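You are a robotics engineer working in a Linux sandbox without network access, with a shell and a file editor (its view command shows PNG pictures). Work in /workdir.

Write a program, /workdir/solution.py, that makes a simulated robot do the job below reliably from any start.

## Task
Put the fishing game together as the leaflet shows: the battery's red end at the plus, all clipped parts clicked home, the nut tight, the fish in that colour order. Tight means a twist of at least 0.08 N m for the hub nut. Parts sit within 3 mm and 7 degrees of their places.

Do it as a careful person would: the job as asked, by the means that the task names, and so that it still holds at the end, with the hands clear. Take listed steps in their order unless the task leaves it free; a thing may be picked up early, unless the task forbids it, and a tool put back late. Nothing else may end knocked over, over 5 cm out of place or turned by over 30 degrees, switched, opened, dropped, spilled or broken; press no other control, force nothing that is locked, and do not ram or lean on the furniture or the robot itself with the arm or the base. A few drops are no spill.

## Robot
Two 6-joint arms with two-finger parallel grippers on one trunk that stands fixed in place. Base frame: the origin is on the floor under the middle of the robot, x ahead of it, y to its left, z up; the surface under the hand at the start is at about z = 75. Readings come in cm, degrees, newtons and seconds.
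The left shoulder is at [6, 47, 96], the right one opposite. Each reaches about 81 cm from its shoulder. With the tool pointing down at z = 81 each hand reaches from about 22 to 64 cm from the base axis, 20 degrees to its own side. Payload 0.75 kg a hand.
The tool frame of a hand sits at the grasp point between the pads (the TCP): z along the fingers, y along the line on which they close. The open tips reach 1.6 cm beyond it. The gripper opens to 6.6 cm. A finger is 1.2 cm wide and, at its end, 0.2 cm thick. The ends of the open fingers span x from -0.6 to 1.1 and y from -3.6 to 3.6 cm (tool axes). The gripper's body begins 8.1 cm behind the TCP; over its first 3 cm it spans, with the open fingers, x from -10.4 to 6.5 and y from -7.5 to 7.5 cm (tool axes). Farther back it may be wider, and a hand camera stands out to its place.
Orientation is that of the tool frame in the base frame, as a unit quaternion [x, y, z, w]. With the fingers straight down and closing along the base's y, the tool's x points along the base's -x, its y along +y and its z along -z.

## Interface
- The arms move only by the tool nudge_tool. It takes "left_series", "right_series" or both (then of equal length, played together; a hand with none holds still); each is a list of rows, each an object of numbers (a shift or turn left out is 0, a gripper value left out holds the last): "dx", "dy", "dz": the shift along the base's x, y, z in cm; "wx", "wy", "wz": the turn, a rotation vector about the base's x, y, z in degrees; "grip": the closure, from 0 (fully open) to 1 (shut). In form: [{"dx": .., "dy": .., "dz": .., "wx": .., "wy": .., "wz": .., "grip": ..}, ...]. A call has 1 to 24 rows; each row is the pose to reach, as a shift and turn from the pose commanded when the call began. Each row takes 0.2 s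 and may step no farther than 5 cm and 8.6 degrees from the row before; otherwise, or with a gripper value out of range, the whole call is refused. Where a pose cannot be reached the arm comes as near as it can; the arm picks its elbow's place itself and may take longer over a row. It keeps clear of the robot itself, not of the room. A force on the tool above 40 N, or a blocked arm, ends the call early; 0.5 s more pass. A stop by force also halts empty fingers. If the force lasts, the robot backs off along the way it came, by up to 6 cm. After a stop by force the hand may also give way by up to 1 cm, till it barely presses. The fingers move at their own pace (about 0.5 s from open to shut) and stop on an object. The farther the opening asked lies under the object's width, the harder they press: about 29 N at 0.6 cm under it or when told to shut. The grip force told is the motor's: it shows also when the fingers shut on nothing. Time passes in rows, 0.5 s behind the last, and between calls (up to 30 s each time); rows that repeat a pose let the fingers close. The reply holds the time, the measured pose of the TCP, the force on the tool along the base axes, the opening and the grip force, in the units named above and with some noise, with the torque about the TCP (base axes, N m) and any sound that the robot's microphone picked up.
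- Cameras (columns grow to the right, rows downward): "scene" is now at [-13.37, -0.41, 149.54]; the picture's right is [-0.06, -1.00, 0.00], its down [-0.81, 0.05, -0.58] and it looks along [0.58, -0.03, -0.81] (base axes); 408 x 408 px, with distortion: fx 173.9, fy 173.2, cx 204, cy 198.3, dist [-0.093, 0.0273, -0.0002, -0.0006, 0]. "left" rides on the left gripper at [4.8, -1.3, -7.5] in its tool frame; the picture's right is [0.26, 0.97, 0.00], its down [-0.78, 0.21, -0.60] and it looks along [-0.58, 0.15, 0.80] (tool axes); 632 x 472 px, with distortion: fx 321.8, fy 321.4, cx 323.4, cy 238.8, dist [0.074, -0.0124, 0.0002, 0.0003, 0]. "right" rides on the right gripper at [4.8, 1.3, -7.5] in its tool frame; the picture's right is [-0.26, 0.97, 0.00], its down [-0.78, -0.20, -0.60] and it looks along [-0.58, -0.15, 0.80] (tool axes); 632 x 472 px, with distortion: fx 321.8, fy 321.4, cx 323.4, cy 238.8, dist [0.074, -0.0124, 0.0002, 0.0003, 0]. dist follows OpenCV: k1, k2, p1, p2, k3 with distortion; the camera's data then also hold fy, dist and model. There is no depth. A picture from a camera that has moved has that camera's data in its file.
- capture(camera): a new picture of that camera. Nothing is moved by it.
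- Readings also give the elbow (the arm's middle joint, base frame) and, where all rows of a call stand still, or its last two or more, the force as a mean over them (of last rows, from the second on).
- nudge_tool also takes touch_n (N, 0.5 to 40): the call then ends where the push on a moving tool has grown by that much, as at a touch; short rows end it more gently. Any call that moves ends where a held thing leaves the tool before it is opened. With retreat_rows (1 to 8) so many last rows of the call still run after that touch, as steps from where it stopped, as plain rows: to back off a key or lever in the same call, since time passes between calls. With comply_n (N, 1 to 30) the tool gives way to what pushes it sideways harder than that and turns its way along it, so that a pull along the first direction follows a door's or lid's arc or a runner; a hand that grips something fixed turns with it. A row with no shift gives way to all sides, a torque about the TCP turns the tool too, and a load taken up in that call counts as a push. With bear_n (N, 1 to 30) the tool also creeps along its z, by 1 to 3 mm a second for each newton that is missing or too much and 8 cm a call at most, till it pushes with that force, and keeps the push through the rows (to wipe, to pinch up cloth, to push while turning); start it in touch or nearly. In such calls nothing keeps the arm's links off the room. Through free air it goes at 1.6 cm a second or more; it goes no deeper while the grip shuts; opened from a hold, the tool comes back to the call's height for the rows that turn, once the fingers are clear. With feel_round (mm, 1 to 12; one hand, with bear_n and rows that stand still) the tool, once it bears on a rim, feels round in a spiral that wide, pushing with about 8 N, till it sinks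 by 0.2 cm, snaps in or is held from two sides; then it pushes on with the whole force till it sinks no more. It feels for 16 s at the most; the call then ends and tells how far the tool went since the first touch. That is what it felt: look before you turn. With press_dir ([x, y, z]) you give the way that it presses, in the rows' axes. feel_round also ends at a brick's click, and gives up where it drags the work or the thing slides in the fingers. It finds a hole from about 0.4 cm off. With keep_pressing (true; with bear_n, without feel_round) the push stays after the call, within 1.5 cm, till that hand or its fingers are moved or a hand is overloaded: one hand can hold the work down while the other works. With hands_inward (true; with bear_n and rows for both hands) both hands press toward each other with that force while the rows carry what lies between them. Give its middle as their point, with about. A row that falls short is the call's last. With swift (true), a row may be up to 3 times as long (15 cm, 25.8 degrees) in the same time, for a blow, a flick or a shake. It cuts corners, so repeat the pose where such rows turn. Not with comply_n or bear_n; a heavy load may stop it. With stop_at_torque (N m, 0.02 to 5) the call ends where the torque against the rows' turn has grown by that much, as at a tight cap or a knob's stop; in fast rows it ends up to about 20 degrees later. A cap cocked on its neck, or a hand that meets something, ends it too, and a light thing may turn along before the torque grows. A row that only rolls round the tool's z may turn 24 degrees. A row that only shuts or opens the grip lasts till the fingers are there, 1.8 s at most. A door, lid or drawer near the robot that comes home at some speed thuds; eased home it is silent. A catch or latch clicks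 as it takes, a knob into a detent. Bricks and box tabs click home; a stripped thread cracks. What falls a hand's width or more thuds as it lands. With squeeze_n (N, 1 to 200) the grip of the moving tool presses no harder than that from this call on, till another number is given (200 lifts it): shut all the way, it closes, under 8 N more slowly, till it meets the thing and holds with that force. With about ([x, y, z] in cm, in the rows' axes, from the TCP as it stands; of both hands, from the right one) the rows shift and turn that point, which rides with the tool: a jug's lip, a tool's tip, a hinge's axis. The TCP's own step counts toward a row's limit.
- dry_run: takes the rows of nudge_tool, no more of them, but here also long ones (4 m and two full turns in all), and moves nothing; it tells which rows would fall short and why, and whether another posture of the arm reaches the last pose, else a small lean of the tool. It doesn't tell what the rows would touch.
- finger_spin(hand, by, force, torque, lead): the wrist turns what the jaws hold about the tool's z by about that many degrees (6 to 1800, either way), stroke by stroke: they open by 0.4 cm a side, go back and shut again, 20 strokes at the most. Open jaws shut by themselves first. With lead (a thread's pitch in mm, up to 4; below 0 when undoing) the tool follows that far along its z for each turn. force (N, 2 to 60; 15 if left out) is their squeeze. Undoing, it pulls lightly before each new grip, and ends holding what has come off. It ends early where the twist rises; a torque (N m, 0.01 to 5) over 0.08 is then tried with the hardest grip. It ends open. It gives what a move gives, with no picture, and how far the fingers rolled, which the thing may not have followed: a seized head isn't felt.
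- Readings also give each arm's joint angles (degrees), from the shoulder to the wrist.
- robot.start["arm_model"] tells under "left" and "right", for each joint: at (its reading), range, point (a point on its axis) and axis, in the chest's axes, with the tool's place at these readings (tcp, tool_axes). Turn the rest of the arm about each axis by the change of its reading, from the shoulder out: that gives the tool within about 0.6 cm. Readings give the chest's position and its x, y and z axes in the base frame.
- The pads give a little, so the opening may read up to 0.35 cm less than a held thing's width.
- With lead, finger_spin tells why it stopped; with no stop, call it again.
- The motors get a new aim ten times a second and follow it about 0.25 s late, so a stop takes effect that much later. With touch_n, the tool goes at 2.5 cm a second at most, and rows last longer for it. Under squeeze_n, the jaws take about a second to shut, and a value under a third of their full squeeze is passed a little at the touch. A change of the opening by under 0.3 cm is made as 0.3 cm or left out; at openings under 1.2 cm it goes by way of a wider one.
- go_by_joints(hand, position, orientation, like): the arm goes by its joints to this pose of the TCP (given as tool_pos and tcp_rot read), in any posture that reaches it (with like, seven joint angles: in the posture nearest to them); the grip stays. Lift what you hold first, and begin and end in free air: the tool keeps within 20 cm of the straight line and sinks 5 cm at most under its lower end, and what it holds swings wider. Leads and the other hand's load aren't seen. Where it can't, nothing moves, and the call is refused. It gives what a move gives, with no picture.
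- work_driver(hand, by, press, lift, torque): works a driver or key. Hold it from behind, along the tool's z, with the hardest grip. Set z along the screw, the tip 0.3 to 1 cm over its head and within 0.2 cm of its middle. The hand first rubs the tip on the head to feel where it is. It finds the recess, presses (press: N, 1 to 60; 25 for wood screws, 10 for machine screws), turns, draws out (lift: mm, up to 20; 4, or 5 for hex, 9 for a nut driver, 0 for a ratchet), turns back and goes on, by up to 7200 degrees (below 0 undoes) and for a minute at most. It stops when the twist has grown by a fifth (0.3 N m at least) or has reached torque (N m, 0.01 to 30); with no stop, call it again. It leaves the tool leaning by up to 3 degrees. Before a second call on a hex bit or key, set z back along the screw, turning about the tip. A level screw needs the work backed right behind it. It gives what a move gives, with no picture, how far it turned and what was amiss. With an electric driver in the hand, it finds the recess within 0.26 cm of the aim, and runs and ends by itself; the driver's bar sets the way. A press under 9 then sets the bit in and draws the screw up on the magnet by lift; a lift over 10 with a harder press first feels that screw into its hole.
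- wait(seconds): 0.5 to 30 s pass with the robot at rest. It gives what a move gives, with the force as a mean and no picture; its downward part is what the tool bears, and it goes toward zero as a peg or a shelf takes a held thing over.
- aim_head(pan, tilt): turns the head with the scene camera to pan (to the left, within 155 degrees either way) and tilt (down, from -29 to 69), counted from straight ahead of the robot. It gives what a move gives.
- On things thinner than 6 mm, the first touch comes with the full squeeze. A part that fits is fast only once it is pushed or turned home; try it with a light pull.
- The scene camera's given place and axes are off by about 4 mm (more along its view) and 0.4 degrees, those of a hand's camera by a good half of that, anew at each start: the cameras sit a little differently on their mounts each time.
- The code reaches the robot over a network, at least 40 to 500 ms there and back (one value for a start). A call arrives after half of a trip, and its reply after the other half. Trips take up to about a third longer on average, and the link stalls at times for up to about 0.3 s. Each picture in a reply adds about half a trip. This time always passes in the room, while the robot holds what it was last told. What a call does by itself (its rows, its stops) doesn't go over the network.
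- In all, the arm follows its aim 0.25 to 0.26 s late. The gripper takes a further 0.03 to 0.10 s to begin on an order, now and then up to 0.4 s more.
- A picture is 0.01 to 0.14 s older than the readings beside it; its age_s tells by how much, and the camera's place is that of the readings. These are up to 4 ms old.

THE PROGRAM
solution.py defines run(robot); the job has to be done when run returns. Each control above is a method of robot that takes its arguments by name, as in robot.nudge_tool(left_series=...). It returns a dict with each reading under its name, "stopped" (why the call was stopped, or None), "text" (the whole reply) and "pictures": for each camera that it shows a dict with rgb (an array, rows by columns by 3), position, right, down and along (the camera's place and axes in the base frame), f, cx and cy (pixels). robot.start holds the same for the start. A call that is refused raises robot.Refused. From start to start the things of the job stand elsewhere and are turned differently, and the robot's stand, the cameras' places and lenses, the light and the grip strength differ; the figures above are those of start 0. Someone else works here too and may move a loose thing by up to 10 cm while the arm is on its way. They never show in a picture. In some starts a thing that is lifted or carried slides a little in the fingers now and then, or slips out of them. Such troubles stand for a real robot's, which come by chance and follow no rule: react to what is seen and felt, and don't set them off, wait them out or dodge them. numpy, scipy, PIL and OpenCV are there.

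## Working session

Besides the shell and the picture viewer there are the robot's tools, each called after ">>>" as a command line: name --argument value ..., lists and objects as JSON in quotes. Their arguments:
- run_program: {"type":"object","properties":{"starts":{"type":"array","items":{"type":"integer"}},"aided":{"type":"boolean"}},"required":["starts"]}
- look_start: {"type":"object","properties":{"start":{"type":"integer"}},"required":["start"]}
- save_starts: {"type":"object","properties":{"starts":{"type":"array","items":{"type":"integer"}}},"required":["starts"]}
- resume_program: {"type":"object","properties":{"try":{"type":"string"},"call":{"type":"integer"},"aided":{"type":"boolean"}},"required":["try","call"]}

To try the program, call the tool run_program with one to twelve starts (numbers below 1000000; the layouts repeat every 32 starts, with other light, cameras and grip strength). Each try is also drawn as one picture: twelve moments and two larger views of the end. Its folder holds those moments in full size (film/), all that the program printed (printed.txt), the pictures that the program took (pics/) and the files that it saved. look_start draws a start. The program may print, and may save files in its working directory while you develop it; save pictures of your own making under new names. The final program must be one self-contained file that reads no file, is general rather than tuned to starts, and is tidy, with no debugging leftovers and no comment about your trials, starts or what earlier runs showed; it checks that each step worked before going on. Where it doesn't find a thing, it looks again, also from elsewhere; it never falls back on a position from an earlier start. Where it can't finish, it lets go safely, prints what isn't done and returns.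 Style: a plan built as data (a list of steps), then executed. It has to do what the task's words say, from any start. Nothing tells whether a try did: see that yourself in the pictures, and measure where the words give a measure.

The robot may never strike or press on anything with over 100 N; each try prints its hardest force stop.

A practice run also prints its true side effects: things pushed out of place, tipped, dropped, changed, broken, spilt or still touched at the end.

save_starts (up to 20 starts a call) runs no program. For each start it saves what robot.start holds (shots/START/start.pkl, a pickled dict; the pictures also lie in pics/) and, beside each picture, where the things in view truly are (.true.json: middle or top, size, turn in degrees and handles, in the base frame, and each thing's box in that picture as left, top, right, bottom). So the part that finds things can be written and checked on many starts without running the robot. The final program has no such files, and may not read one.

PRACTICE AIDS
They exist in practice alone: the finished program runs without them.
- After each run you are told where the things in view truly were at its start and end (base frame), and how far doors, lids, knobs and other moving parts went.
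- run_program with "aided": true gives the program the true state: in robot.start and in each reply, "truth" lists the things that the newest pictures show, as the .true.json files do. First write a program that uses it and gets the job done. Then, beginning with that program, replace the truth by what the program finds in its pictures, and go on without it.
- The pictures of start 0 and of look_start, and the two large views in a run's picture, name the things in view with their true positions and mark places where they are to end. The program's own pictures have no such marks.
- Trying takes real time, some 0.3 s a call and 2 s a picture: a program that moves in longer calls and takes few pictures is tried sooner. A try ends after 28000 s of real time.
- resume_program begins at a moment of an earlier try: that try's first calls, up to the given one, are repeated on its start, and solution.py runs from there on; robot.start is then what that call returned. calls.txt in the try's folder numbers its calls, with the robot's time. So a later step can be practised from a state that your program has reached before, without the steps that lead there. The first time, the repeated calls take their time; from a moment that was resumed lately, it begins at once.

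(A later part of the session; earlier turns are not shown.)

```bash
        arm.held[1, 3] -= (arm.held @ inverse(part.where) @ tool @ np.r_[PAD, 1])[1]
        arm.load, arm.width = part, leg.width
        arm.glide(shifted(arm.tool, 2.5 * out))

    def inspect(self, arm):
        """Look where the base is and how the part sits in the hand."""
        view, part = arm.picture(), arm.load
        part.where = arm.tool @ arm.held
        base = fit_pose(FIXTURE, np.eye(4), [view], leeway([.15, .15, .01], [.02, .02, .3]), (12, 6, 3),
                        [other.body for other in self.parts if norm(other.place[:2]) < 16], 500)
        if base.score > .35 and norm(part.place[:2]) < 14:
            for each in self.arms:
                each.follow_base(base.where)
            arm.place(view)
        shape, tool, others = part.kind.shape, arm.tool, self.around(part)
        axes = np.kron(np.eye(2), tool[:3, :3])
        firm, slid = (fit_pose(shape, tool @ arm.held, [view], axes @ spread @ axes.T, reaches, others)
                      for spread, reaches in SITTING)
        fit = slid if slid.score > firm.score + .06 else firm
        print('  in hand', round(firm.score, 2), round(slid.score, 2), (twist_of(inverse(tool) @ fit.where @ inverse(arm.held) @ pose(PAD)) / [1, 1, 1, DEG, DEG, DEG] - np.r_[PAD, 0, 0, 0]).round(2), 'base', round(base.score, 2), (carry(base.where, part.place[None])[0] - part.place)[:2].round(2), fit.where[:3, 3].round(2), DEBUG('in hand', view, [(shape, fit.where), (FIXTURE, np.eye(4))], part), file=LOG)
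        if fit.score < .2:
            raise Trouble(f'the {part.kind.name} has turned in the fingers')
        part.where, arm.held = fit.where, inverse(tool) @ fit.where
        return view

    def aligned(self, arm, tool, goal):
        """The tool pose near this one that puts the held part at the goal."""
        where = tool @ arm.held
        twist = swing(where[:3, 2], goal[:3, 2]) if arm.load.kind.round else turn_vector(goal[:3, :3] @ where[:3, :3].T)
        return pose(goal[:3, 3], turn(twist) @ where[:3, :3]) @ inverse(arm.held)

    def holding(self, arm, goal, terrain):
        """The cost of having the held part at a pose, and the tool pose for it."""
        grip = Grips(inverse(arm.held)[None], np.array([arm.width]), 0)
        costs, tools = holds([arm], arm.load.kind, grip, goal, terrain, .25, -.25)
        return costs[0], tools[0]

    def bring(self, arm, goal, height):
        """Carry the part to this height over its goal. Returns the tool pose that would put it there."""
        terrain = self.terrain(arm.load)
        cost, tool = self.holding(arm, goal, terrain)
        if np.isinf(cost):
            raise Trouble(f'the {arm.load.kind.name} sits badly in the fingers')
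        arm.travel(arm.angles_for(shifted(tool, height * Z)), terrain, carry(arm.held, arm.load.kind.points))
        return tool

    def let_go(self, arm):
        arm.relax()
        part, arm.load = arm.load, None
        part.where = arm.tool @ arm.held
        arm.grip(opened(arm.width, .3))
        arm.glide(shifted(arm.tool, 4 * way_out(arm.tool)))

    def set_down(self, arm, stop):
        part, tool = arm.load, self.bring(arm, stop, 2.3)
        self.inspect(arm)
        tool = self.aligned(arm, tool, stop)
        arm.glide(shifted(tool, .8 * Z))
        arm.inch(shifted(tool, -.15 * Z), arm.held[:3, 3], free=False)
        self.let_go(arm)
        part.where = pose(np.r_[part.place[:2], stop[2, 3]], stop[:3, :3])
        self.refit(part, arm.picture(), leeway([.4, .4, .04], [3, 3, 6]))

    def fetch(self, part, goal):
        """Take the part in a grip that suits its goal, setting it down on the way if need be."""
        for _ in range(5):
            leg = choose_leg(self.arms, part, goal, self.terrain(part))
            self.take(part, leg)
            if leg.stop is None:
                return leg.arm
            self.set_down(leg.arm, leg.stop)
        raise Trouble(f'the {part.kind.name} does not come to lie as needed')

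    def unload(self, arm):
        """Empty the hand after a trouble and lift it clear. True if the part that it held is at a known place."""
        part, known = arm.load, False
        try:
            if part:
                arm.grip(0)
                if part.clicked or arm.opening < .5 * arm.width:
                    self.let_go(arm)
                else:
                    arm.glide(shifted(arm.tool, 3 * Z))
                    terrain = self.terrain(part)
                    here = arm.tool @ arm.held
                    stops = list(stopovers(part.kind, terrain)) or [here]
                    self.set_down(arm, min(stops, key=lambda stop: self.holding(arm, stop, terrain)[0]))
                    known = True
        except Trouble as trouble:
            print(f'{trouble}; putting it down as it is')
            if arm.load:
                self.put_down_anyhow(arm)
        arm.glide(arm.tool_at(arm.raised(arm.angles, 4)))
        return known

    def put_down_anyhow(self, arm):
        """Lower a part whose seat in the hand is not known onto a free place, till it touches, and open."""
        terrain = self.terrain(arm.load)
        spots = free_spots(arm.load.kind, terrain)
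        if spots:
            spot = min(spots, key=lambda spot: norm(spot - arm.frame[:3, 3]))
            rotation = tool_rotation(arm.bearing(spot), -15 * DEG)
            tool = pose(spot + .8 * Z - rotation @ PAD, rotation)
            arm.travel(arm.angles_for(shifted(tool, 5 * Z)), terrain, carry(arm.held, arm.load.kind.points))
            arm.glide(tool, .3, touch_n=8)
        self.let_go(arm)


# ---------------------------------------------------------------- putting together

OFFSETS = np.stack(np.meshgrid(*[np.arange(-.5, .51, .025)] * 2, [0], indexing='ij'), -1)[:, :, 0]
CLIP_FORCES = 13, 21, 28
NUT_LEAD, NUT_TRAVEL, NUT_SQUEEZE = .1, 2160, 16


class Job(Hands):
    """The actions of the plan."""

    def placed(self, name):
        return next(part for part in self.parts if part.placed and part.kind.name == name)

    def goal_of(self, step):
        """Where the step's part belongs; the fish's places turn with the turntable."""
        if not step.turning:
            return step.goal
        where = self.placed('turntable').where
        return spun(step.goal, Z * np.arctan2(where[1, 0], where[0, 0]), SPINDLE)

    def choose(self, step, attempt):
        """A part for the step: one that is there already, or else one of the loose ones in turn."""
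        kind, goal = KINDS[step.part], self.goal_of(step)
        if not any(part.kind is kind and not part.placed for part in self.parts):
            self.take_stock()
        loose = sorted((part for part in self.parts if part.kind is kind and not part.placed),
                       key=lambda part: norm(part.place - goal[:3, 3]))
        if not loose:
            raise Lost(f'no {kind.name} is to be found')
        return loose[0] if norm(loose[0].place - goal[:3, 3]) < 5 else loose[attempt // 2 % len(loose)]

    def feel_in(self, arm, tool, rim, offset):
        """Lower the held part onto the rim of its opening and rub it along till it sinks. Returns where it was tried."""
        middle = arm.held[:3, 3]
        outward = heading(np.array(arm.bearing(tool[:3, 3])))
        arm.approach(shifted(tool, offset - .04 * outward + (rim + .3) * Z), middle)
        arm.inch(shifted(tool, offset - .04 * outward + (rim - .5) * Z), middle, free=False)
        tried = [-arm.miss(tool, middle)]
        if tried[0][2] > rim - .22 and arm.reply[arm.name + '_force'][2] < 4.5:
            arm.send([arm.aim + 3 * arm.bend(arm.angles, middle)])
            tried.append(-arm.miss(tool, middle))
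        way = -np.sign((tried[-1] - offset) @ outward)
        for _ in range(7 * (rim > .2)):
            if tried[-1][2] < rim - .22:
                break
            if way * (tried[-1] - offset) @ outward > .13:
                if np.ptp(np.array(tried) @ outward) > .3:
                    break
                way = -way
            arm.rub(.14 * way * outward, middle)
            tried.append(-arm.miss(tool, middle))
        print('  TAP', offset[:2].round(2), 'rim', rim, ' '.join(f'({t @ outward:.2f} {np.cross(outward, t)[2]:.2f} {t[2]:.2f})' for t in tried), arm.reply[arm.name + '_force'], file=LOG)
        return tried

    def insert(self, arm, step, forces):
        """Feel the held part into its opening and push it home."""
        part, clicks, pushes = arm.load, arm.clicks, 0
        tool = self.bring(arm, self.goal_of(step), step.rim + 1.8)
        chances = np.exp(-.5 * (norm(OFFSETS) / .06) ** 2) + .04 * np.exp(-.5 * (norm(OFFSETS) / .18) ** 2)
        for attempt in range(8):
            view = self.inspect(arm)
            if step.turning:
                self.follow_turntable([view])
            tool, middle = self.aligned(arm, tool, self.goal_of(step)), arm.held[:3, 3]
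            offset = OFFSETS.reshape(-1, 3)[cv2.GaussianBlur(chances, (0, 0), 2).argmax()]
            try:
                tried = self.feel_in(arm, tool, step.rim, offset)
                if tried[-1][2] < step.rim - .22 or step.rim < .2 or arm.clicks > clicks:
                    pushes += 1
                    for force in forces:
                        if arm.clicks == clicks:
                            arm.press(shifted(tool, -arm.miss(tool, middle) * [1, 1, 0]), force, middle)
                            print('  PRESS', force, -arm.miss(tool, middle).round(2), arm.clicks - clicks, arm.reply[arm.name + '_force'], file=LOG)
                    if arm.clicks > clicks or -arm.miss(tool, middle)[2] < (.3 if step.rim > .5 else .12):
                        return
                    arm.relax()
            finally:
                part.clicked = arm.clicks > clicks
            for spot in tried:
                chances *= 1 - .6 * np.exp(-(norm((OFFSETS - spot) * [1, 1, 0]) / .08) ** 4)
            arm.glide(shifted(tool, (step.rim + 1.7) * Z))
            if pushes == 3:
                break
        raise Trouble(f'the {part.kind.name} does not go in')

    def thumb(self, part):
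        """Push a part that sits in its clips home with the shut fingers."""
        point = carry(part.where @ part.kind.grips.tools[0], PAD[None])[0]
        point[2] = Terrain([part.body]).height(point, 1)
        rotations = tool_rotation(*np.meshgrid(np.arange(0, 360, 15) * DEG, np.arange(0, 46, 15) * DEG)).reshape(-1, 3, 3)
        tools = pose(point - rotations @ FINGERTIPS, rotations)
        costs = np.array([strain(arm, tools) for arm in self.arms]) + (angle_between(tools[:, :3, 2], -Z) / .3) ** 2
        costs[:, self.terrain(part).hand_room(tools, 0) < 0] = np.inf
        which, best = np.unravel_index(costs.argmin(), costs.shape)
        arm, tool, clicks = self.arms[which], tools[best], self.arms[which].clicks
        self.make_way(arm)
        arm.travel(arm.angles_for(shifted(tool, 3 * Z)), self.terrain(), opening=0)
        arm.approach(shifted(tool, .3 * Z), FINGERTIPS)
        try:
            for force in (*CLIP_FORCES, 33):
                if arm.clicks == clicks:
                    arm.press(shifted(tool, -.1 * Z), force, FINGERTIPS)
                    print('  THUMB', force, -arm.miss(tool, FINGERTIPS).round(2), arm.clicks - clicks, arm.reply[arm.name + '_force'], file=LOG)
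        finally:
            part.clicked = arm.clicks > clicks
        arm.relax()
        arm.glide(shifted(arm.tool, 4 * Z), opening=4)

    def confirm(self, part, goal, view):
        """See that the part is at its place."""
        part.where = pose(goal[:3, 3], goal[:3, :3])
        self.refit(part, view, leeway([.3, .3, .1], [2, 2, 5]))
        if not part.sits(goal):
            raise Trouble(f'the {part.kind.name} does not sit at its place')

    def clip_in(self, step, part):
        """Push a part into its clips till it clicks."""
        if not part.clicked and not part.sits(step.goal):
            arm = self.fetch(part, step.goal)
            self.insert(arm, step, CLIP_FORCES)
            self.let_go(arm)
            if not part.clicked:
                self.confirm(part, step.goal, arm.picture())
        if not part.clicked:
            self.thumb(part)
        if not part.clicked:
            raise Trouble(f'the {part.kind.name} has not clicked home')
        part.where = step.goal
        DEBUG('clipped', self, part)

    def set_in(self, step, part):
        """Put a part onto the spindle or into its hole, where it rests by its weight."""
        if not part.sits(self.goal_of(step)):
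            arm = self.fetch(part, self.goal_of(step))
            self.insert(arm, step, [4])
            self.let_go(arm)
            self.confirm(part, self.goal_of(step), arm.picture())

    def follow_turntable(self, views, twins=ITSELF):
        """Fit the turntable anew: it may have turned on its spindle."""
        part = self.placed('turntable')
        fit = max((fit_pose(TURNTABLE, part.where @ twin, views, leeway([.06, .06, .02], [.1, .1, 3]), (12, 6, 3),
                            self.around(part)) for twin in twins), key=lambda fit: fit.score)
        print('  turntable', round(fit.score, 2), fit.where[:3, 3].round(2), round(np.arctan2(fit.where[1, 0], fit.where[0, 0]) / DEG, 1), file=LOG)
        if fit.score > .3:
            part.where = fit.where if len(twins) == 1 else part.kind.plain(fit.where)

    def stroke(self, nut):
        """The arm that can turn the nut farthest in one grip, its tool poses clockwise, and where it holds the nut."""
        terrain, best = self.terrain(nut), (0, None)
        for arm, lean in itertools.product(self.arms, (0, 15, -15, 25, -25, 35, -35, 45, -45)):
            rotations = tool_rotation(np.arange(720, 0, -6) * DEG, lean * DEG)
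            point = PAD * [lean != 0, 1, 1]
            tools = pose(nut.place + .3 * Z - rotations @ point, rotations)
            angles = arm.angles_for(tools)
            free = (strain(arm, tools) < 1.2) & (terrain.hand_room(tools, 4, 1) > .3)
            breaks = np.flatnonzero(np.r_[True, ~free[1:] | ~free[:-1] | (abs(np.diff(angles, axis=0)).max(1) > .3), True])
            first = np.diff(breaks).argmax()
            span = 6 * (breaks[first + 1] - breaks[first] - 1)
            if span > 40 and span / (50 + abs(lean)) > best[0]:
                best = span / (50 + abs(lean)), (arm, tools[breaks[first]:breaks[first + 1]], point)
        if best[1] is None:
            raise Lost('no arm can turn the nut')
        print('  stroke', best[1][0].name, len(best[1][1]) * 6 - 6, 'tilt', round(angle_between(best[1][1][0][:3, 2], -Z) / DEG), file=LOG)
        return best[1]

    def tighten(self, step, nut):
        """Run the nut down stroke by stroke, till it holds against the fingers in a fresh grip too."""
        nut.where = pose(np.r_[SPINDLE[:2], nut.place[2]])
        arm, stroke, point = self.stroke(nut)
        self.make_way(arm)
        arm.travel(arm.angles_for(shifted(stroke[0], 2.5 * Z)), self.terrain(), opening=4)
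        at, turned, twists, resisted = 0, 0, [], 0
        while resisted < 2:
            if turned > NUT_TRAVEL + 720 or len(twists) > 60:
                raise Trouble('the nut does not get tight')
            tools = shifted(stroke, (max(nut.place[2] - NUT_LEAD * turned / 360, step.goal[2, 3]) - nut.place[2]) * Z)
            if at > len(tools) - 5:
                arm.follow(arm.angles_for(shifted(tools[at::-1], .6 * Z)))
                at = 0
            elif at == 0:
                arm.glide(shifted(tools[0], .6 * Z))
            for _ in range(3):
                if norm(arm.miss(tools[at], point) * [1, 1, .5]) > .12:
                    arm.inch(tools[at], point)
            arm.grip(0, squeeze_n=NUT_SQUEEZE)
            print('  grip', arm.miss(tools[at], point).round(2), arm.opening, arm.reply[arm.name + '_grasp_force'], end='', file=LOG)
            if not 2.1 < arm.opening < 2.9:
                arm.grip(4)
                raise Trouble('the fingers have not got the nut')
            rows = 3 if resisted else min(max((NUT_TRAVEL - 150 - turned) // 6, 7), len(tools) - 1 - at)
            path = arm.angles_for(shifted(tools[at + 1:at + rows + 1], np.outer(np.arange(rows) * -6 * NUT_LEAD / 360, Z)))
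            arrived = arm.follow(path, free=False, extra=(3 * (turned < 360)) * np.array([arm.bend(q, point) for q in path]),
                                 **({} if resisted else {'stop_at_torque': .13}))
            reached = at + norm(gap(tools[at:at + rows + 1], arm.tool)[:, 3:]).argmin()
            at, turned = reached, turned + 6 * (reached - at)
            twists.append(arm.twist())
            resisted = resisted + 1 if twists[-1] > np.median(twists) + .09 or not arrived and not resisted else 0
            print('  turned', turned, arm.miss(tools[at], point).round(2), arm.opening, 'twist', round(twists[-1], 2), resisted, arm.reply[arm.name + '_force'], arm.reply['time'], arm.reply.get('heard', ''), file=LOG)
            arm.grip(4)
        arm.glide(shifted(arm.tool, 4 * Z))
        self.confirm(nut, step.goal, arm.picture())
        self.follow_turntable(self.look_round(nut.place - 2 * Z, 22), KINDS['turntable'].marks.twins)

    def carry_out(self, step):
        """Do one step; after a trouble, empty the hands, look for the part anew and try again."""
        for attempt in range(7):
            part = self.placed(step.part) if step.action is Job.tighten else self.choose(step, attempt)
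            print('=====', step.part, attempt, self.arms[0].reply['time'], self.arms[1].reply['time'], file=LOG)
            try:
                step.action(self, step, part)
                part.placed = True
                return
            except Lost:
                raise
            except Trouble as trouble:
                print(f'{trouble}; trying again')
                print('TROUBLE', trouble, file=LOG)
                known = [self.unload(arm) for arm in self.arms if abs(arm.angles - PARKED).max() > 3 * DEG]
                if not any(known) and not part.clicked and not part.placed:
                    self.parts.remove(part)
                    self.take_stock(part.place)
        raise Lost(f'the {step.part} could not be fitted')

    def withdraw(self):
        for arm in self.arms:
            try:
                if arm.load:
                    self.unload(arm)
                self.park(arm)
            except Trouble as trouble:
                print(trouble)


# ---------------------------------------------------------------- the plan

# rim: how far above its goal the part first meets its opening. turning: the goal turns with the turntable.
Step = namedtuple('Step', 'action part goal rim turning', defaults=(0, False))
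PLAN = [
    Step(Job.clip_in, 'battery', pose((0, -11, 2.98), turn(90 * DEG * Y)), .1),
    Step(Job.clip_in, 'motor', pose((0, -6.8, 3.38)), .33),
    Step(Job.clip_in, 'cog', pose((0, -5.36, 4.42)), .9),
    Step(Job.clip_in, 'housing', pose((0, -8.82, 4.42)), .1),
    Step(Job.set_in, 'turntable', pose(SPINDLE + 4.95 * Z), 4.05),
    Step(Job.set_in, 'nut', pose(SPINDLE + 7.7 * Z), .6),
    Step(Job.tighten, 'nut', pose(SPINDLE + 7.1 * Z)),
    *[Step(Job.set_in, f'{colour} fish', pose(SPINDLE + hole + 5.6 * Z), 1.2, True)
      for hole, colour in zip(POND_HOLES, ('red', 'yellow', 'white') * 3)],
    *[Step(Job.clip_in, 'rod', pose((x, -1.05, 4.6), turn(-90 * DEG * X)), .1) for x in (9.2, -9.2)],
]


def run(robot):
    job, left = None, list(PLAN)
    try:
        job = Job(robot, [KINDS[step.part] for step in PLAN if step.action is not Job.tighten])
        job.take_stock()
        while left:
            job.carry_out(left[0])
            left.pop(0)
        print('The fishing game is put together.')
    except Trouble as trouble:
        print(f'Stopped: {trouble}. Not done:', ', '.join(f'{step.part} ({step.action.__name__})' for step in left))
    finally:
        if job:
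            job.withdraw()
    DEBUG('end', job)
E
python3 - <<'E'
import sys; sys.path.insert(0,'/workdir')
from ed import *
sub('a_geometry.py','''    """A step did not go as it should."""
''','''    """A step did not go as it should."""


class Lost(Trouble):
    """Trying again won't help."""
''')
sub('e_parts.py',"def holds(arms, kind, grips, where, terrain, play):","def holds(arms, kind, grips, where, terrain, play, least=TIP_ROOM):","np.where(room < TIP_ROOM, np.inf, (wider < TIP_ROOM) * 1.5)","np.where(room < least, np.inf, (wider < TIP_ROOM) * 1.5 + (room < TIP_ROOM) * 3)")
sub('d_arm.py',"if stopped and not ('stop_at_torque' in options and 'torque' in stopped):","if stopped and not options.keys() & {'stop_at_torque', 'touch_n'}:","False if the arm fell short or felt the torque asked for","False if the arm fell short or made a stop that was asked for")
E
cat > dev_run.py <<'E'
"""development wrapper: logs, overlays and the truth (never fed to the program)"""
import os,sys,pickle,time,re,traceback
os.environ['OPENBLAS_NUM_THREADS']='1'
import rec,tools,lib
from lib import *
from tools import overlay,grid,OFFS,TRUE
NAME={v:k for k,v in TRUE.items()}
def run(robot,body=None):
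    s=int(re.search(r'start(\d+)',os.getcwd())[1]); lib.LOG=open('log.txt','w',buffering=1); robot=rec.Recorder(robot); ims=[]; labs=[]; S={'o':None}
    def truth(): return robot.last.get('truth') or []
    def org():
        for t in truth():
            if t['name']=='game base': S['o']=np.r_[t['centre'][:2],75]
        return S['o'] if S['o'] is not None else tools.origin(s) if s%32 in OFFS else np.zeros(3)
    def near(name,p):
        T=[(np.round(np.array(t['centre'])-org(),1),t.get('tilt')) for t in truth() if t['name']==NAME[name]]
        if not T: return ''
        c,t=min(T,key=lambda t:norm(t[0]-p)); return f'true {c.tolist()} t{t}'
    def debug(tag,*a):
        if tag in('refit','in hand'):
            v,bodies,part=a; ims.append(overlay(v,bodies,bodies[0][1][:3,3],max(3,bodies[0][0].radius*1.2),200)); labs.append(f'{len(ims)-1} {tag}')
            return f'#{len(ims)-1} '+near(part.kind.name,bodies[0][1][:3,3])
        if tag=='closer':
            one,V=a
            for v in V: ims.append(overlay(v,[],one.place,max(3,one.kind.span),200)); labs.append(f'{len(ims)-1} closer')
        if tag=='stock':
            for p in a[0].parts:
                if not p.placed and (p.score<.45 or p.kind.name in FICKLE or abs(p.where[2,2])<.99 and p.kind.name not in('rod','battery')): print('  stock',p.kind.name,p.place.round(2),round(angle_between(p.where[:3,2],Z)/DEG),round(p.score,2),file=lib.LOG)
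            print('  missing',[k.name for k in a[0].missing()],file=lib.LOG)
        if tag=='end' and a[0]:
            print('END',robot.time,file=lib.LOG)
    lib.DEBUG=debug; np.set_printoptions(precision=3,suppress=True,linewidth=200)
    try: (body or lib.run)(robot)
    except BaseException: traceback.print_exc(file=lib.LOG); raise
    finally:
        for k in range(0,len(ims),48): grid(ims[k:k+48],f'shots{k//48}.png',8,labels=labs[k:k+48])
E
cat > solution.py <<'E'
import sys; sys.path.insert(0,'/workdir')
from dev_run import run
E
python3 build.py && python3 -c "import lib" && cat > t24.py <<'E'
from tools import *
WANT=[KINDS[s.part] for s in PLAN if s.action is not Job.tighten]
verbose='-v' in sys.argv
for s in [int(a) for a in sys.argv[1:] if a[0]!='-'] or SURVEYS:
    b,T,_=survey(s); T=[t for t in T if t['name'] in TRUE]
    lib.DEBUG=None
    t0=time.process_time(); F=pick(sightings(WANT,b.views,*TABLE_TOP,b.fixed,[]),WANT,[],.15); out=[]
    for p in F:
        C=[t for t in T if TRUE[t['name']]==p.kind.name]
        if not C: out.append(f'{p.kind.name}: no truth {p.where[:3,3].round(1)}'); continue
        t=min(C,key=lambda t:norm(t['p']-p.where[:3,3])); d=norm(t['p']-p.where[:3,3]); tilt=angle_between(p.where[:3,2],Z)/DEG; dt=abs(tilt-t['tilt']) if p.kind.name not in('rod','battery') else abs(tilt-90)
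        if d>.22 or dt>5: out.append(f"{p.kind.name} d{d:.2f} tilt {tilt:.0f}/{t['tilt']} {p.where[:3,3].round(1)}")
    miss=list(WANT)
    for p in F: miss.remove(p.kind)
    print(s,f'{time.process_time()-t0:.1f}s','missing',[k.name for k in miss],out,'low',[(p.kind.name,round(float(p.score),2)) for p in F if p.score<.42])
import resource; print(resource.getrusage(0).ru_maxrss/1e3,'MB')
E
sed -i '/if DEBUG: DEBUG(kind, starts/d' src/ef_finding.py; python3 build.py; python3 t24.py 10 13 8
```

```text
Traceback (most recent call last):
  File "/workdir/t24.py", line 5, in <module>
    b,T,_=survey(s); T=[t for t in T if t['name'] in TRUE]
          ~~~~~~^^^
  File "/workdir/tools.py", line 55, in survey
    for a in b.arms: b.find_tint(a)
                     ~~~~~~~~~~~^^^
TypeError: Bench.find_tint() missing 1 required positional argument: 'views'
```

```bash
cd /workdir && sed -i 's/for a in b.arms: b.find_tint(a)/for a in b.arms: b.find_tint(a,[v for v in b.views if v.arm is a])/' tools.py && python3 t24.py 10 13 8; free -m
```

```text
10 8.4s missing [] ['rod d3.60 tilt 90/0 [-13.6 -25.    2.5]'] low []
13 25.3s missing [] ['rod d3.54 tilt 89/0 [-13.5 -25.    2.7]', 'motor d0.76 tilt 96/90 [ -7.5 -36.7   1. ]', 'cog d0.26 tilt 170/0 [-4.7 39.8  0.3]'] low [('battery', 0.42), ('motor', 0.41), ('red fish', 0.41), ('cog', 0.39), ('yellow fish', 0.39), ('yellow fish', 0.36)]
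8 14.1s missing [] ['cog d0.61 tilt 14/0 [-5.3 36.9  1.2]'] low [('yellow fish', 0.42), ('battery', 0.39), ('cog', 0.23)]
271.86 MB
               total        used        free      shared  buff/cache   available
Mem:            3984         338        3476          13         391        3645
Swap:              0           0           0
```

>>> run_program --starts '[0,2,5,16]' --aided true

```text
start 0: the program ran to its end; ended at 3018 s after 1932 calls; force stops 0; side effects: none; picture: runs/031_start0/film.png
truly, at the start (base frame, cm): pond turntable middle [45.3, 20.5, 77.8], turned -90.0 degrees; red fish middle [47.9, -29.6, 78.1], turned -90.0 degrees; yellow fish middle [35.1, -23.4, 78.1], turned -68.0 degrees; white fish middle [61.1, -31.3, 76.7], turned -10.0 degrees; red fish middle [43.5, -35.2, 78.1], turned -90.0 degrees; yellow fish middle [47.9, -35.2, 78.1], turned -90.0 degrees; white fish middle [43.5, -29.6, 78.1], turned -90.0 degrees; red fish middle [52.3, -24.0, 78.1], turned -90.0 degrees; yellow fish middle [56.2, -38.1, 76.7], turned 159.0 degrees; white fish middle [47.9, -24.0, 78.1], turned -90.0 degrees; game battery middle [31.3, 20.0, 77.6], turned -90.0 degrees; geared motor middle [49.4, -41.7, 76.7], turned 105.0 degrees; drive cog middle [29.7, 33.1, 75.6], turned 120.0 degrees; motor housing middle [37.5, -34.0, 77.4], turned -90.0 degrees; fishing rod middle [31.3, -30.0, 77.5], turned -90.0 degrees; fishing rod middle [27.7, -30.0, 77.5], turned -90.0 degrees
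truly, at the end (base frame, cm): pond turntable middle [45.3, 20.5, 77.8], turned -90.0 degrees; red fish middle [47.9, -29.6, 78.1], turned -90.0 degrees; yellow fish middle [35.1, -23.4, 78.1], turned -68.0 degrees; red fish middle [43.5, -35.2, 78.1], turned -90.0 degrees; yellow fish middle [47.9, -35.2, 78.1], turned -90.0 degrees; white fish middle [43.5, -29.6, 78.1], turned -90.0 degrees; red fish middle [52.3, -24.0, 78.1], turned -90.0 degrees; yellow fish middle [56.2, -38.1, 76.7], turned 159.0 degrees; white fish middle [47.9, -24.0, 78.1], turned -90.0 degrees; game battery middle [41.4, -16.0, 78.0], turned -91.0 degrees; geared motor middle [36.5, -7.0, 79.3], turned -90.0 degrees; motor housing middle [37.5, -34.0, 77.4], turned -90.0 degrees; fishing rod middle [31.3, -30.0, 77.5], turned -90.0 degrees; fishing rod middle [27.7, -30.0, 77.5], turned -90.0 degrees
truly, parts that move: drive stick turns from 0 (shut) to 25 (open) degrees: -0 at the start, -0 to -0 on the way, -0 at the end; rear wheels turns from 0 (shut) to 360 (open) degrees: 0 at the start, 0 to 0 on the way, 0 at the end
no grip gets the battery to its place; trying again
no grip gets the battery to its place; trying again
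no grip gets the battery to its place; trying again
no grip gets the battery to its place; trying again
the motor is not where it should be; trying again
the motor does not go in; trying again
the motor does not go in; trying again
the motor does not go in; trying again
the motor does not go in; trying again
the motor does not go in; trying again
the motor does not go in; trying again
Stopped: the motor could not be fitted. Not done: motor (clip_in), cog (clip_in), housing (clip_in), turntable (set_in), nut (set_in), nut (tighten), red fish (set_in), yellow fish (set_in), white fish (set_in), red fish (set_in), yellow fish (set_in), white fish (set_in), red fish (set_in), yellow fish (set_in), white fish (set_in), rod (clip_in), rod (clip_in)

start 2: the program ran to its end; ended at 1396 s after 818 calls; force stops 0; side effects: none; picture: runs/031_start2/film.png
truly, at the start (base frame, cm): pond turntable middle [55.3, 20.5, 77.8], turned -90.0 degrees; red fish middle [57.9, -29.6, 78.1], turned -90.0 degrees; yellow fish middle [53.5, -24.0, 78.1], turned -90.0 degrees; white fish middle [62.3, -29.6, 78.1], turned -90.0 degrees; red fish middle [53.5, -35.2, 78.1], turned -90.0 degrees; yellow fish middle [57.9, -35.2, 78.1], turned -90.0 degrees; white fish middle [53.5, -29.6, 78.1], turned -90.0 degrees; red fish middle [68.0, -24.2, 76.2], turned -98.0 degrees; yellow fish middle [68.2, -38.8, 76.7], turned -179.0 degrees; white fish middle [57.9, -24.0, 78.1], turned -90.0 degrees; game battery middle [41.3, 20.0, 77.6], turned -90.0 degrees; geared motor middle [38.1, -16.5, 77.5], turned 65.0 degrees; drive cog middle [40.2, 35.7, 75.6], turned 23.0 degrees; motor housing middle [47.5, -34.0, 77.4], turned -90.0 degrees; hub nut middle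 [43.3, 13.4, 77.1], turned -150.0 degrees; fishing rod middle [41.3, -30.0, 77.5], turned -90.0 degrees
truly, at the end (base frame, cm): pond turntable middle [51.4, -1.2, 80.0], turned -97.0 degrees; red fish middle [50.6, -7.2, 80.6], turned -112.0 degrees; yellow fish middle [54.7, -6.3, 80.6], turned 11.0 degrees; red fish middle [56.9, 1.0, 80.6], turned 122.0 degrees; white fish middle [50.1, 4.6, 80.6], turned -161.0 degrees; red fish middle [46.7, 2.4, 80.6], turned -98.0 degrees; yellow fish middle [45.4, -1.4, 80.6], turned -132.0 degrees; white fish middle [57.1, -3.0, 80.6], turned -138.0 degrees; drive cog middle [51.3, -10.3, 79.4], turned 52.0 degrees; motor housing middle [51.3, -13.8, 79.4], turned -90.0 degrees; hub nut middle [51.3, -1.2, 82.1], turned -38.0 degrees; fishing rod middle [60.5, -6.0, 79.6], turned -90.0 degrees; fishing rod middle [42.1, -6.0, 79.6], turned -90.0 degrees
truly, parts that move: drive stick turns from 0 (shut) to 25 (open) degrees: -0 at the start, -0 to -0 on the way, -0 at the end; light button slides from 0 (shut) to 3 (open) mm: -0 at the start, -0 to -0 on the way, -0 at the end
the nut is not where it should be; trying again
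no grip gets the red fish to its place; trying again
no grip gets the red fish to its place; trying again
no grip gets the red fish to its place; trying again
no grip gets the red fish to its place; trying again
no grip gets the red fish to its place; trying again
no grip gets the red fish to its place; trying again
the red fish is not where it should be; trying again
The fishing game is put together.

start 5: the program ran to its end; ended at 830 s after 475 calls; force stops 0; side effects: none; picture: runs/031_start5/film.png
truly, at the start (base frame, cm): pond turntable middle [50.3, 30.5, 77.8], turned -90.0 degrees; red fish middle [52.9, -19.6, 78.1], turned -90.0 degrees; yellow fish middle [47.3, -11.5, 78.1], turned -153.0 degrees; white fish middle [57.3, -19.6, 78.1], turned -90.0 degrees; red fish middle [48.5, -25.2, 78.1], turned -90.0 degrees; yellow fish middle [52.9, -25.2, 78.1], turned -90.0 degrees; white fish middle [48.5, -19.6, 78.1], turned -90.0 degrees; red fish middle [62.5, -12.7, 76.2], turned 27.0 degrees; yellow fish middle [62.4, -28.5, 76.7], turned -104.0 degrees; white fish middle [52.9, -14.0, 78.1], turned -90.0 degrees; game battery middle [36.3, 30.0, 77.6], turned -90.0 degrees; geared motor middle [42.7, -14.0, 77.7], turned -90.0 degrees; motor housing middle [42.5, -24.0, 77.4], turned -90.0 degrees; hub nut middle [30.1, 16.1, 76.3], turned 156.0 degrees; fishing rod middle [36.3, -20.0, 77.5], turned -90.0 degrees; fishing rod middle [32.7, -20.0, 77.5], turned -90.0 degrees
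truly, at the end (base frame, cm): pond turntable middle [46.2, 8.8, 80.0], turned -90.0 degrees; red fish middle [52.9, -19.6, 78.1], turned -90.0 degrees; yellow fish middle [47.3, -11.5, 78.1], turned -153.0 degrees; white fish middle [57.3, -19.6, 78.1], turned -90.0 degrees; red fish middle [48.5, -25.2, 78.1], turned -90.0 degrees; yellow fish middle [52.9, -25.2, 78.1], turned -90.0 degrees; white fish middle [48.5, -19.6, 78.1], turned -90.0 degrees; red fish middle [62.5, -12.7, 76.2], turned 27.0 degrees; yellow fish middle [62.4, -28.5, 76.7], turned -104.0 degrees; white fish middle [52.9, -14.0, 78.1], turned -90.0 degrees; motor housing middle [46.3, -3.7, 79.4], turned -90.0 degrees; hub nut middle [33.3, 1.0, 77.7], turned 90.0 degrees; fishing rod middle [36.3, -20.0, 77.5], turned -90.0 degrees; fishing rod middle [32.7, -20.0, 77.5], turned -90.0 degrees
no grip gets the housing to its place; trying again
no grip gets the housing to its place; trying again
no grip gets the housing to its place; trying again
the fingers have not got the nut; trying again
the nut is not where it should be; trying again
the nut is not where it should be; trying again
the nut is not where it should be; trying again
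the nut is not where it should be; trying again
the nut is not where it should be; trying again
the nut is not where it should be; trying again
Stopped: the nut could not be fitted. Not done: nut (set_in), nut (tighten), red fish (set_in), yellow fish (set_in), white fish (set_in), red fish (set_in), yellow fish (set_in), white fish (set_in), red fish (set_in), yellow fish (set_in), white fish (set_in), rod (clip_in), rod (clip_in)

start 16: the program ran to its end; ended at 1251 s after 703 calls; force stops 0; side effects: none; picture: runs/031_start16/film.png
truly, at the start (base frame, cm): pond turntable middle [50.3, 25.5, 77.8], turned -90.0 degrees; red fish middle [52.9, -24.6, 78.1], turned -90.0 degrees; yellow fish middle [48.5, -19.0, 78.1], turned -90.0 degrees; white fish middle [57.3, -24.6, 78.1], turned -90.0 degrees; red fish middle [48.5, -30.2, 78.1], turned -90.0 degrees; yellow fish middle [52.5, -32.8, 78.1], turned -98.0 degrees; white fish middle [48.5, -24.6, 78.1], turned -90.0 degrees; red fish middle [57.3, -19.0, 78.1], turned -90.0 degrees; yellow fish middle [59.7, -32.7, 78.1], turned 136.0 degrees; white fish middle [52.9, -19.0, 78.1], turned -90.0 degrees; game battery middle [36.3, 25.0, 77.6], turned -90.0 degrees; geared motor middle [32.6, 6.3, 77.5], turned 88.0 degrees; drive cog middle [33.8, 28.8, 77.0], turned 162.0 degrees; motor housing middle [44.0, -37.0, 76.9], turned -6.0 degrees; hub nut middle [30.0, 20.9, 76.3], turned 87.0 degrees; fishing rod middle [36.3, -25.0, 77.5], turned -90.0 degrees
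truly, at the end (base frame, cm): pond turntable middle [50.3, 25.6, 77.8], turned -90.0 degrees; red fish middle [52.9, -24.5, 78.1], turned -90.0 degrees; yellow fish middle [48.5, -18.9, 78.1], turned -90.0 degrees; white fish middle [57.3, -24.5, 78.1], turned -90.0 degrees; red fish middle [48.5, -30.1, 78.1], turned -90.0 degrees; yellow fish middle [52.5, -32.7, 78.1], turned -98.0 degrees; white fish middle [48.5, -24.5, 78.1], turned -90.0 degrees; red fish middle [57.3, -18.9, 78.1], turned -90.0 degrees; yellow fish middle [59.7, -32.6, 78.1], turned 136.0 degrees; white fish middle [52.9, -18.9, 78.1], turned -90.0 degrees; game battery middle [46.4, -11.0, 78.0], turned -91.0 degrees; geared motor middle [46.3, -6.8, 78.4], turned -90.0 degrees; drive cog middle [46.4, -5.3, 79.4], turned 172.0 degrees; motor housing middle [44.2, -40.4, 76.0], turned -2.0 degrees; hub nut middle [30.1, 20.9, 76.3], turned 87.0 degrees; fishing rod middle [36.3, -24.9, 77.5], turned -90.0 degrees
the motor sits badly in the fingers; trying again
the fingers have not got the housing; trying again
Stopped: no housing is to be found. Not done: housing (clip_in), turntable (set_in), nut (set_in), nut (tighten), red fish (set_in), yellow fish (set_in), white fish (set_in), red fish (set_in), yellow fish (set_in), white fish (set_in), red fish (set_in), yellow fish (set_in), white fish (set_in), rod (clip_in), rod (clip_in)
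```

```bash
cd /workdir; ls; wc -l src/*.py
```

```text
__pycache__
al.py
an1.py
an2.py
an3.py
an4.py
ba.py
build.py
cache.py
chain.py
dev.py
dev_run.py
ed.py
ex.py
fitk.py
kba.py
kin.py
lay.py
lib.py
meas.py
mont.py
ortho.py
pics
rec.py
runs
shots
solution.py
src
start0
t1.py
t10.py
t11.py
t12.py
t13.py
t14.py
t15.py
t16.py
t17.py
t18.py
t19.py
t2.py
t20.py
t21.py
t22.py
t23.py
t24.py
t25.py
t26.py
t27.py
t28.py
t29.py
t3.py
t4.py
t5.py
t6.py
t7.py
t8.py
t9.py
tools.py
v
vw.py
  198 src/a_geometry.py
  144 src/b_shapes.py
  154 src/c_vision.py
  395 src/d_arm.py
  178 src/e_parts.py
  153 src/ef_finding.py
  162 src/f_bench.py
  421 src/g_job.py
 1805 total
```

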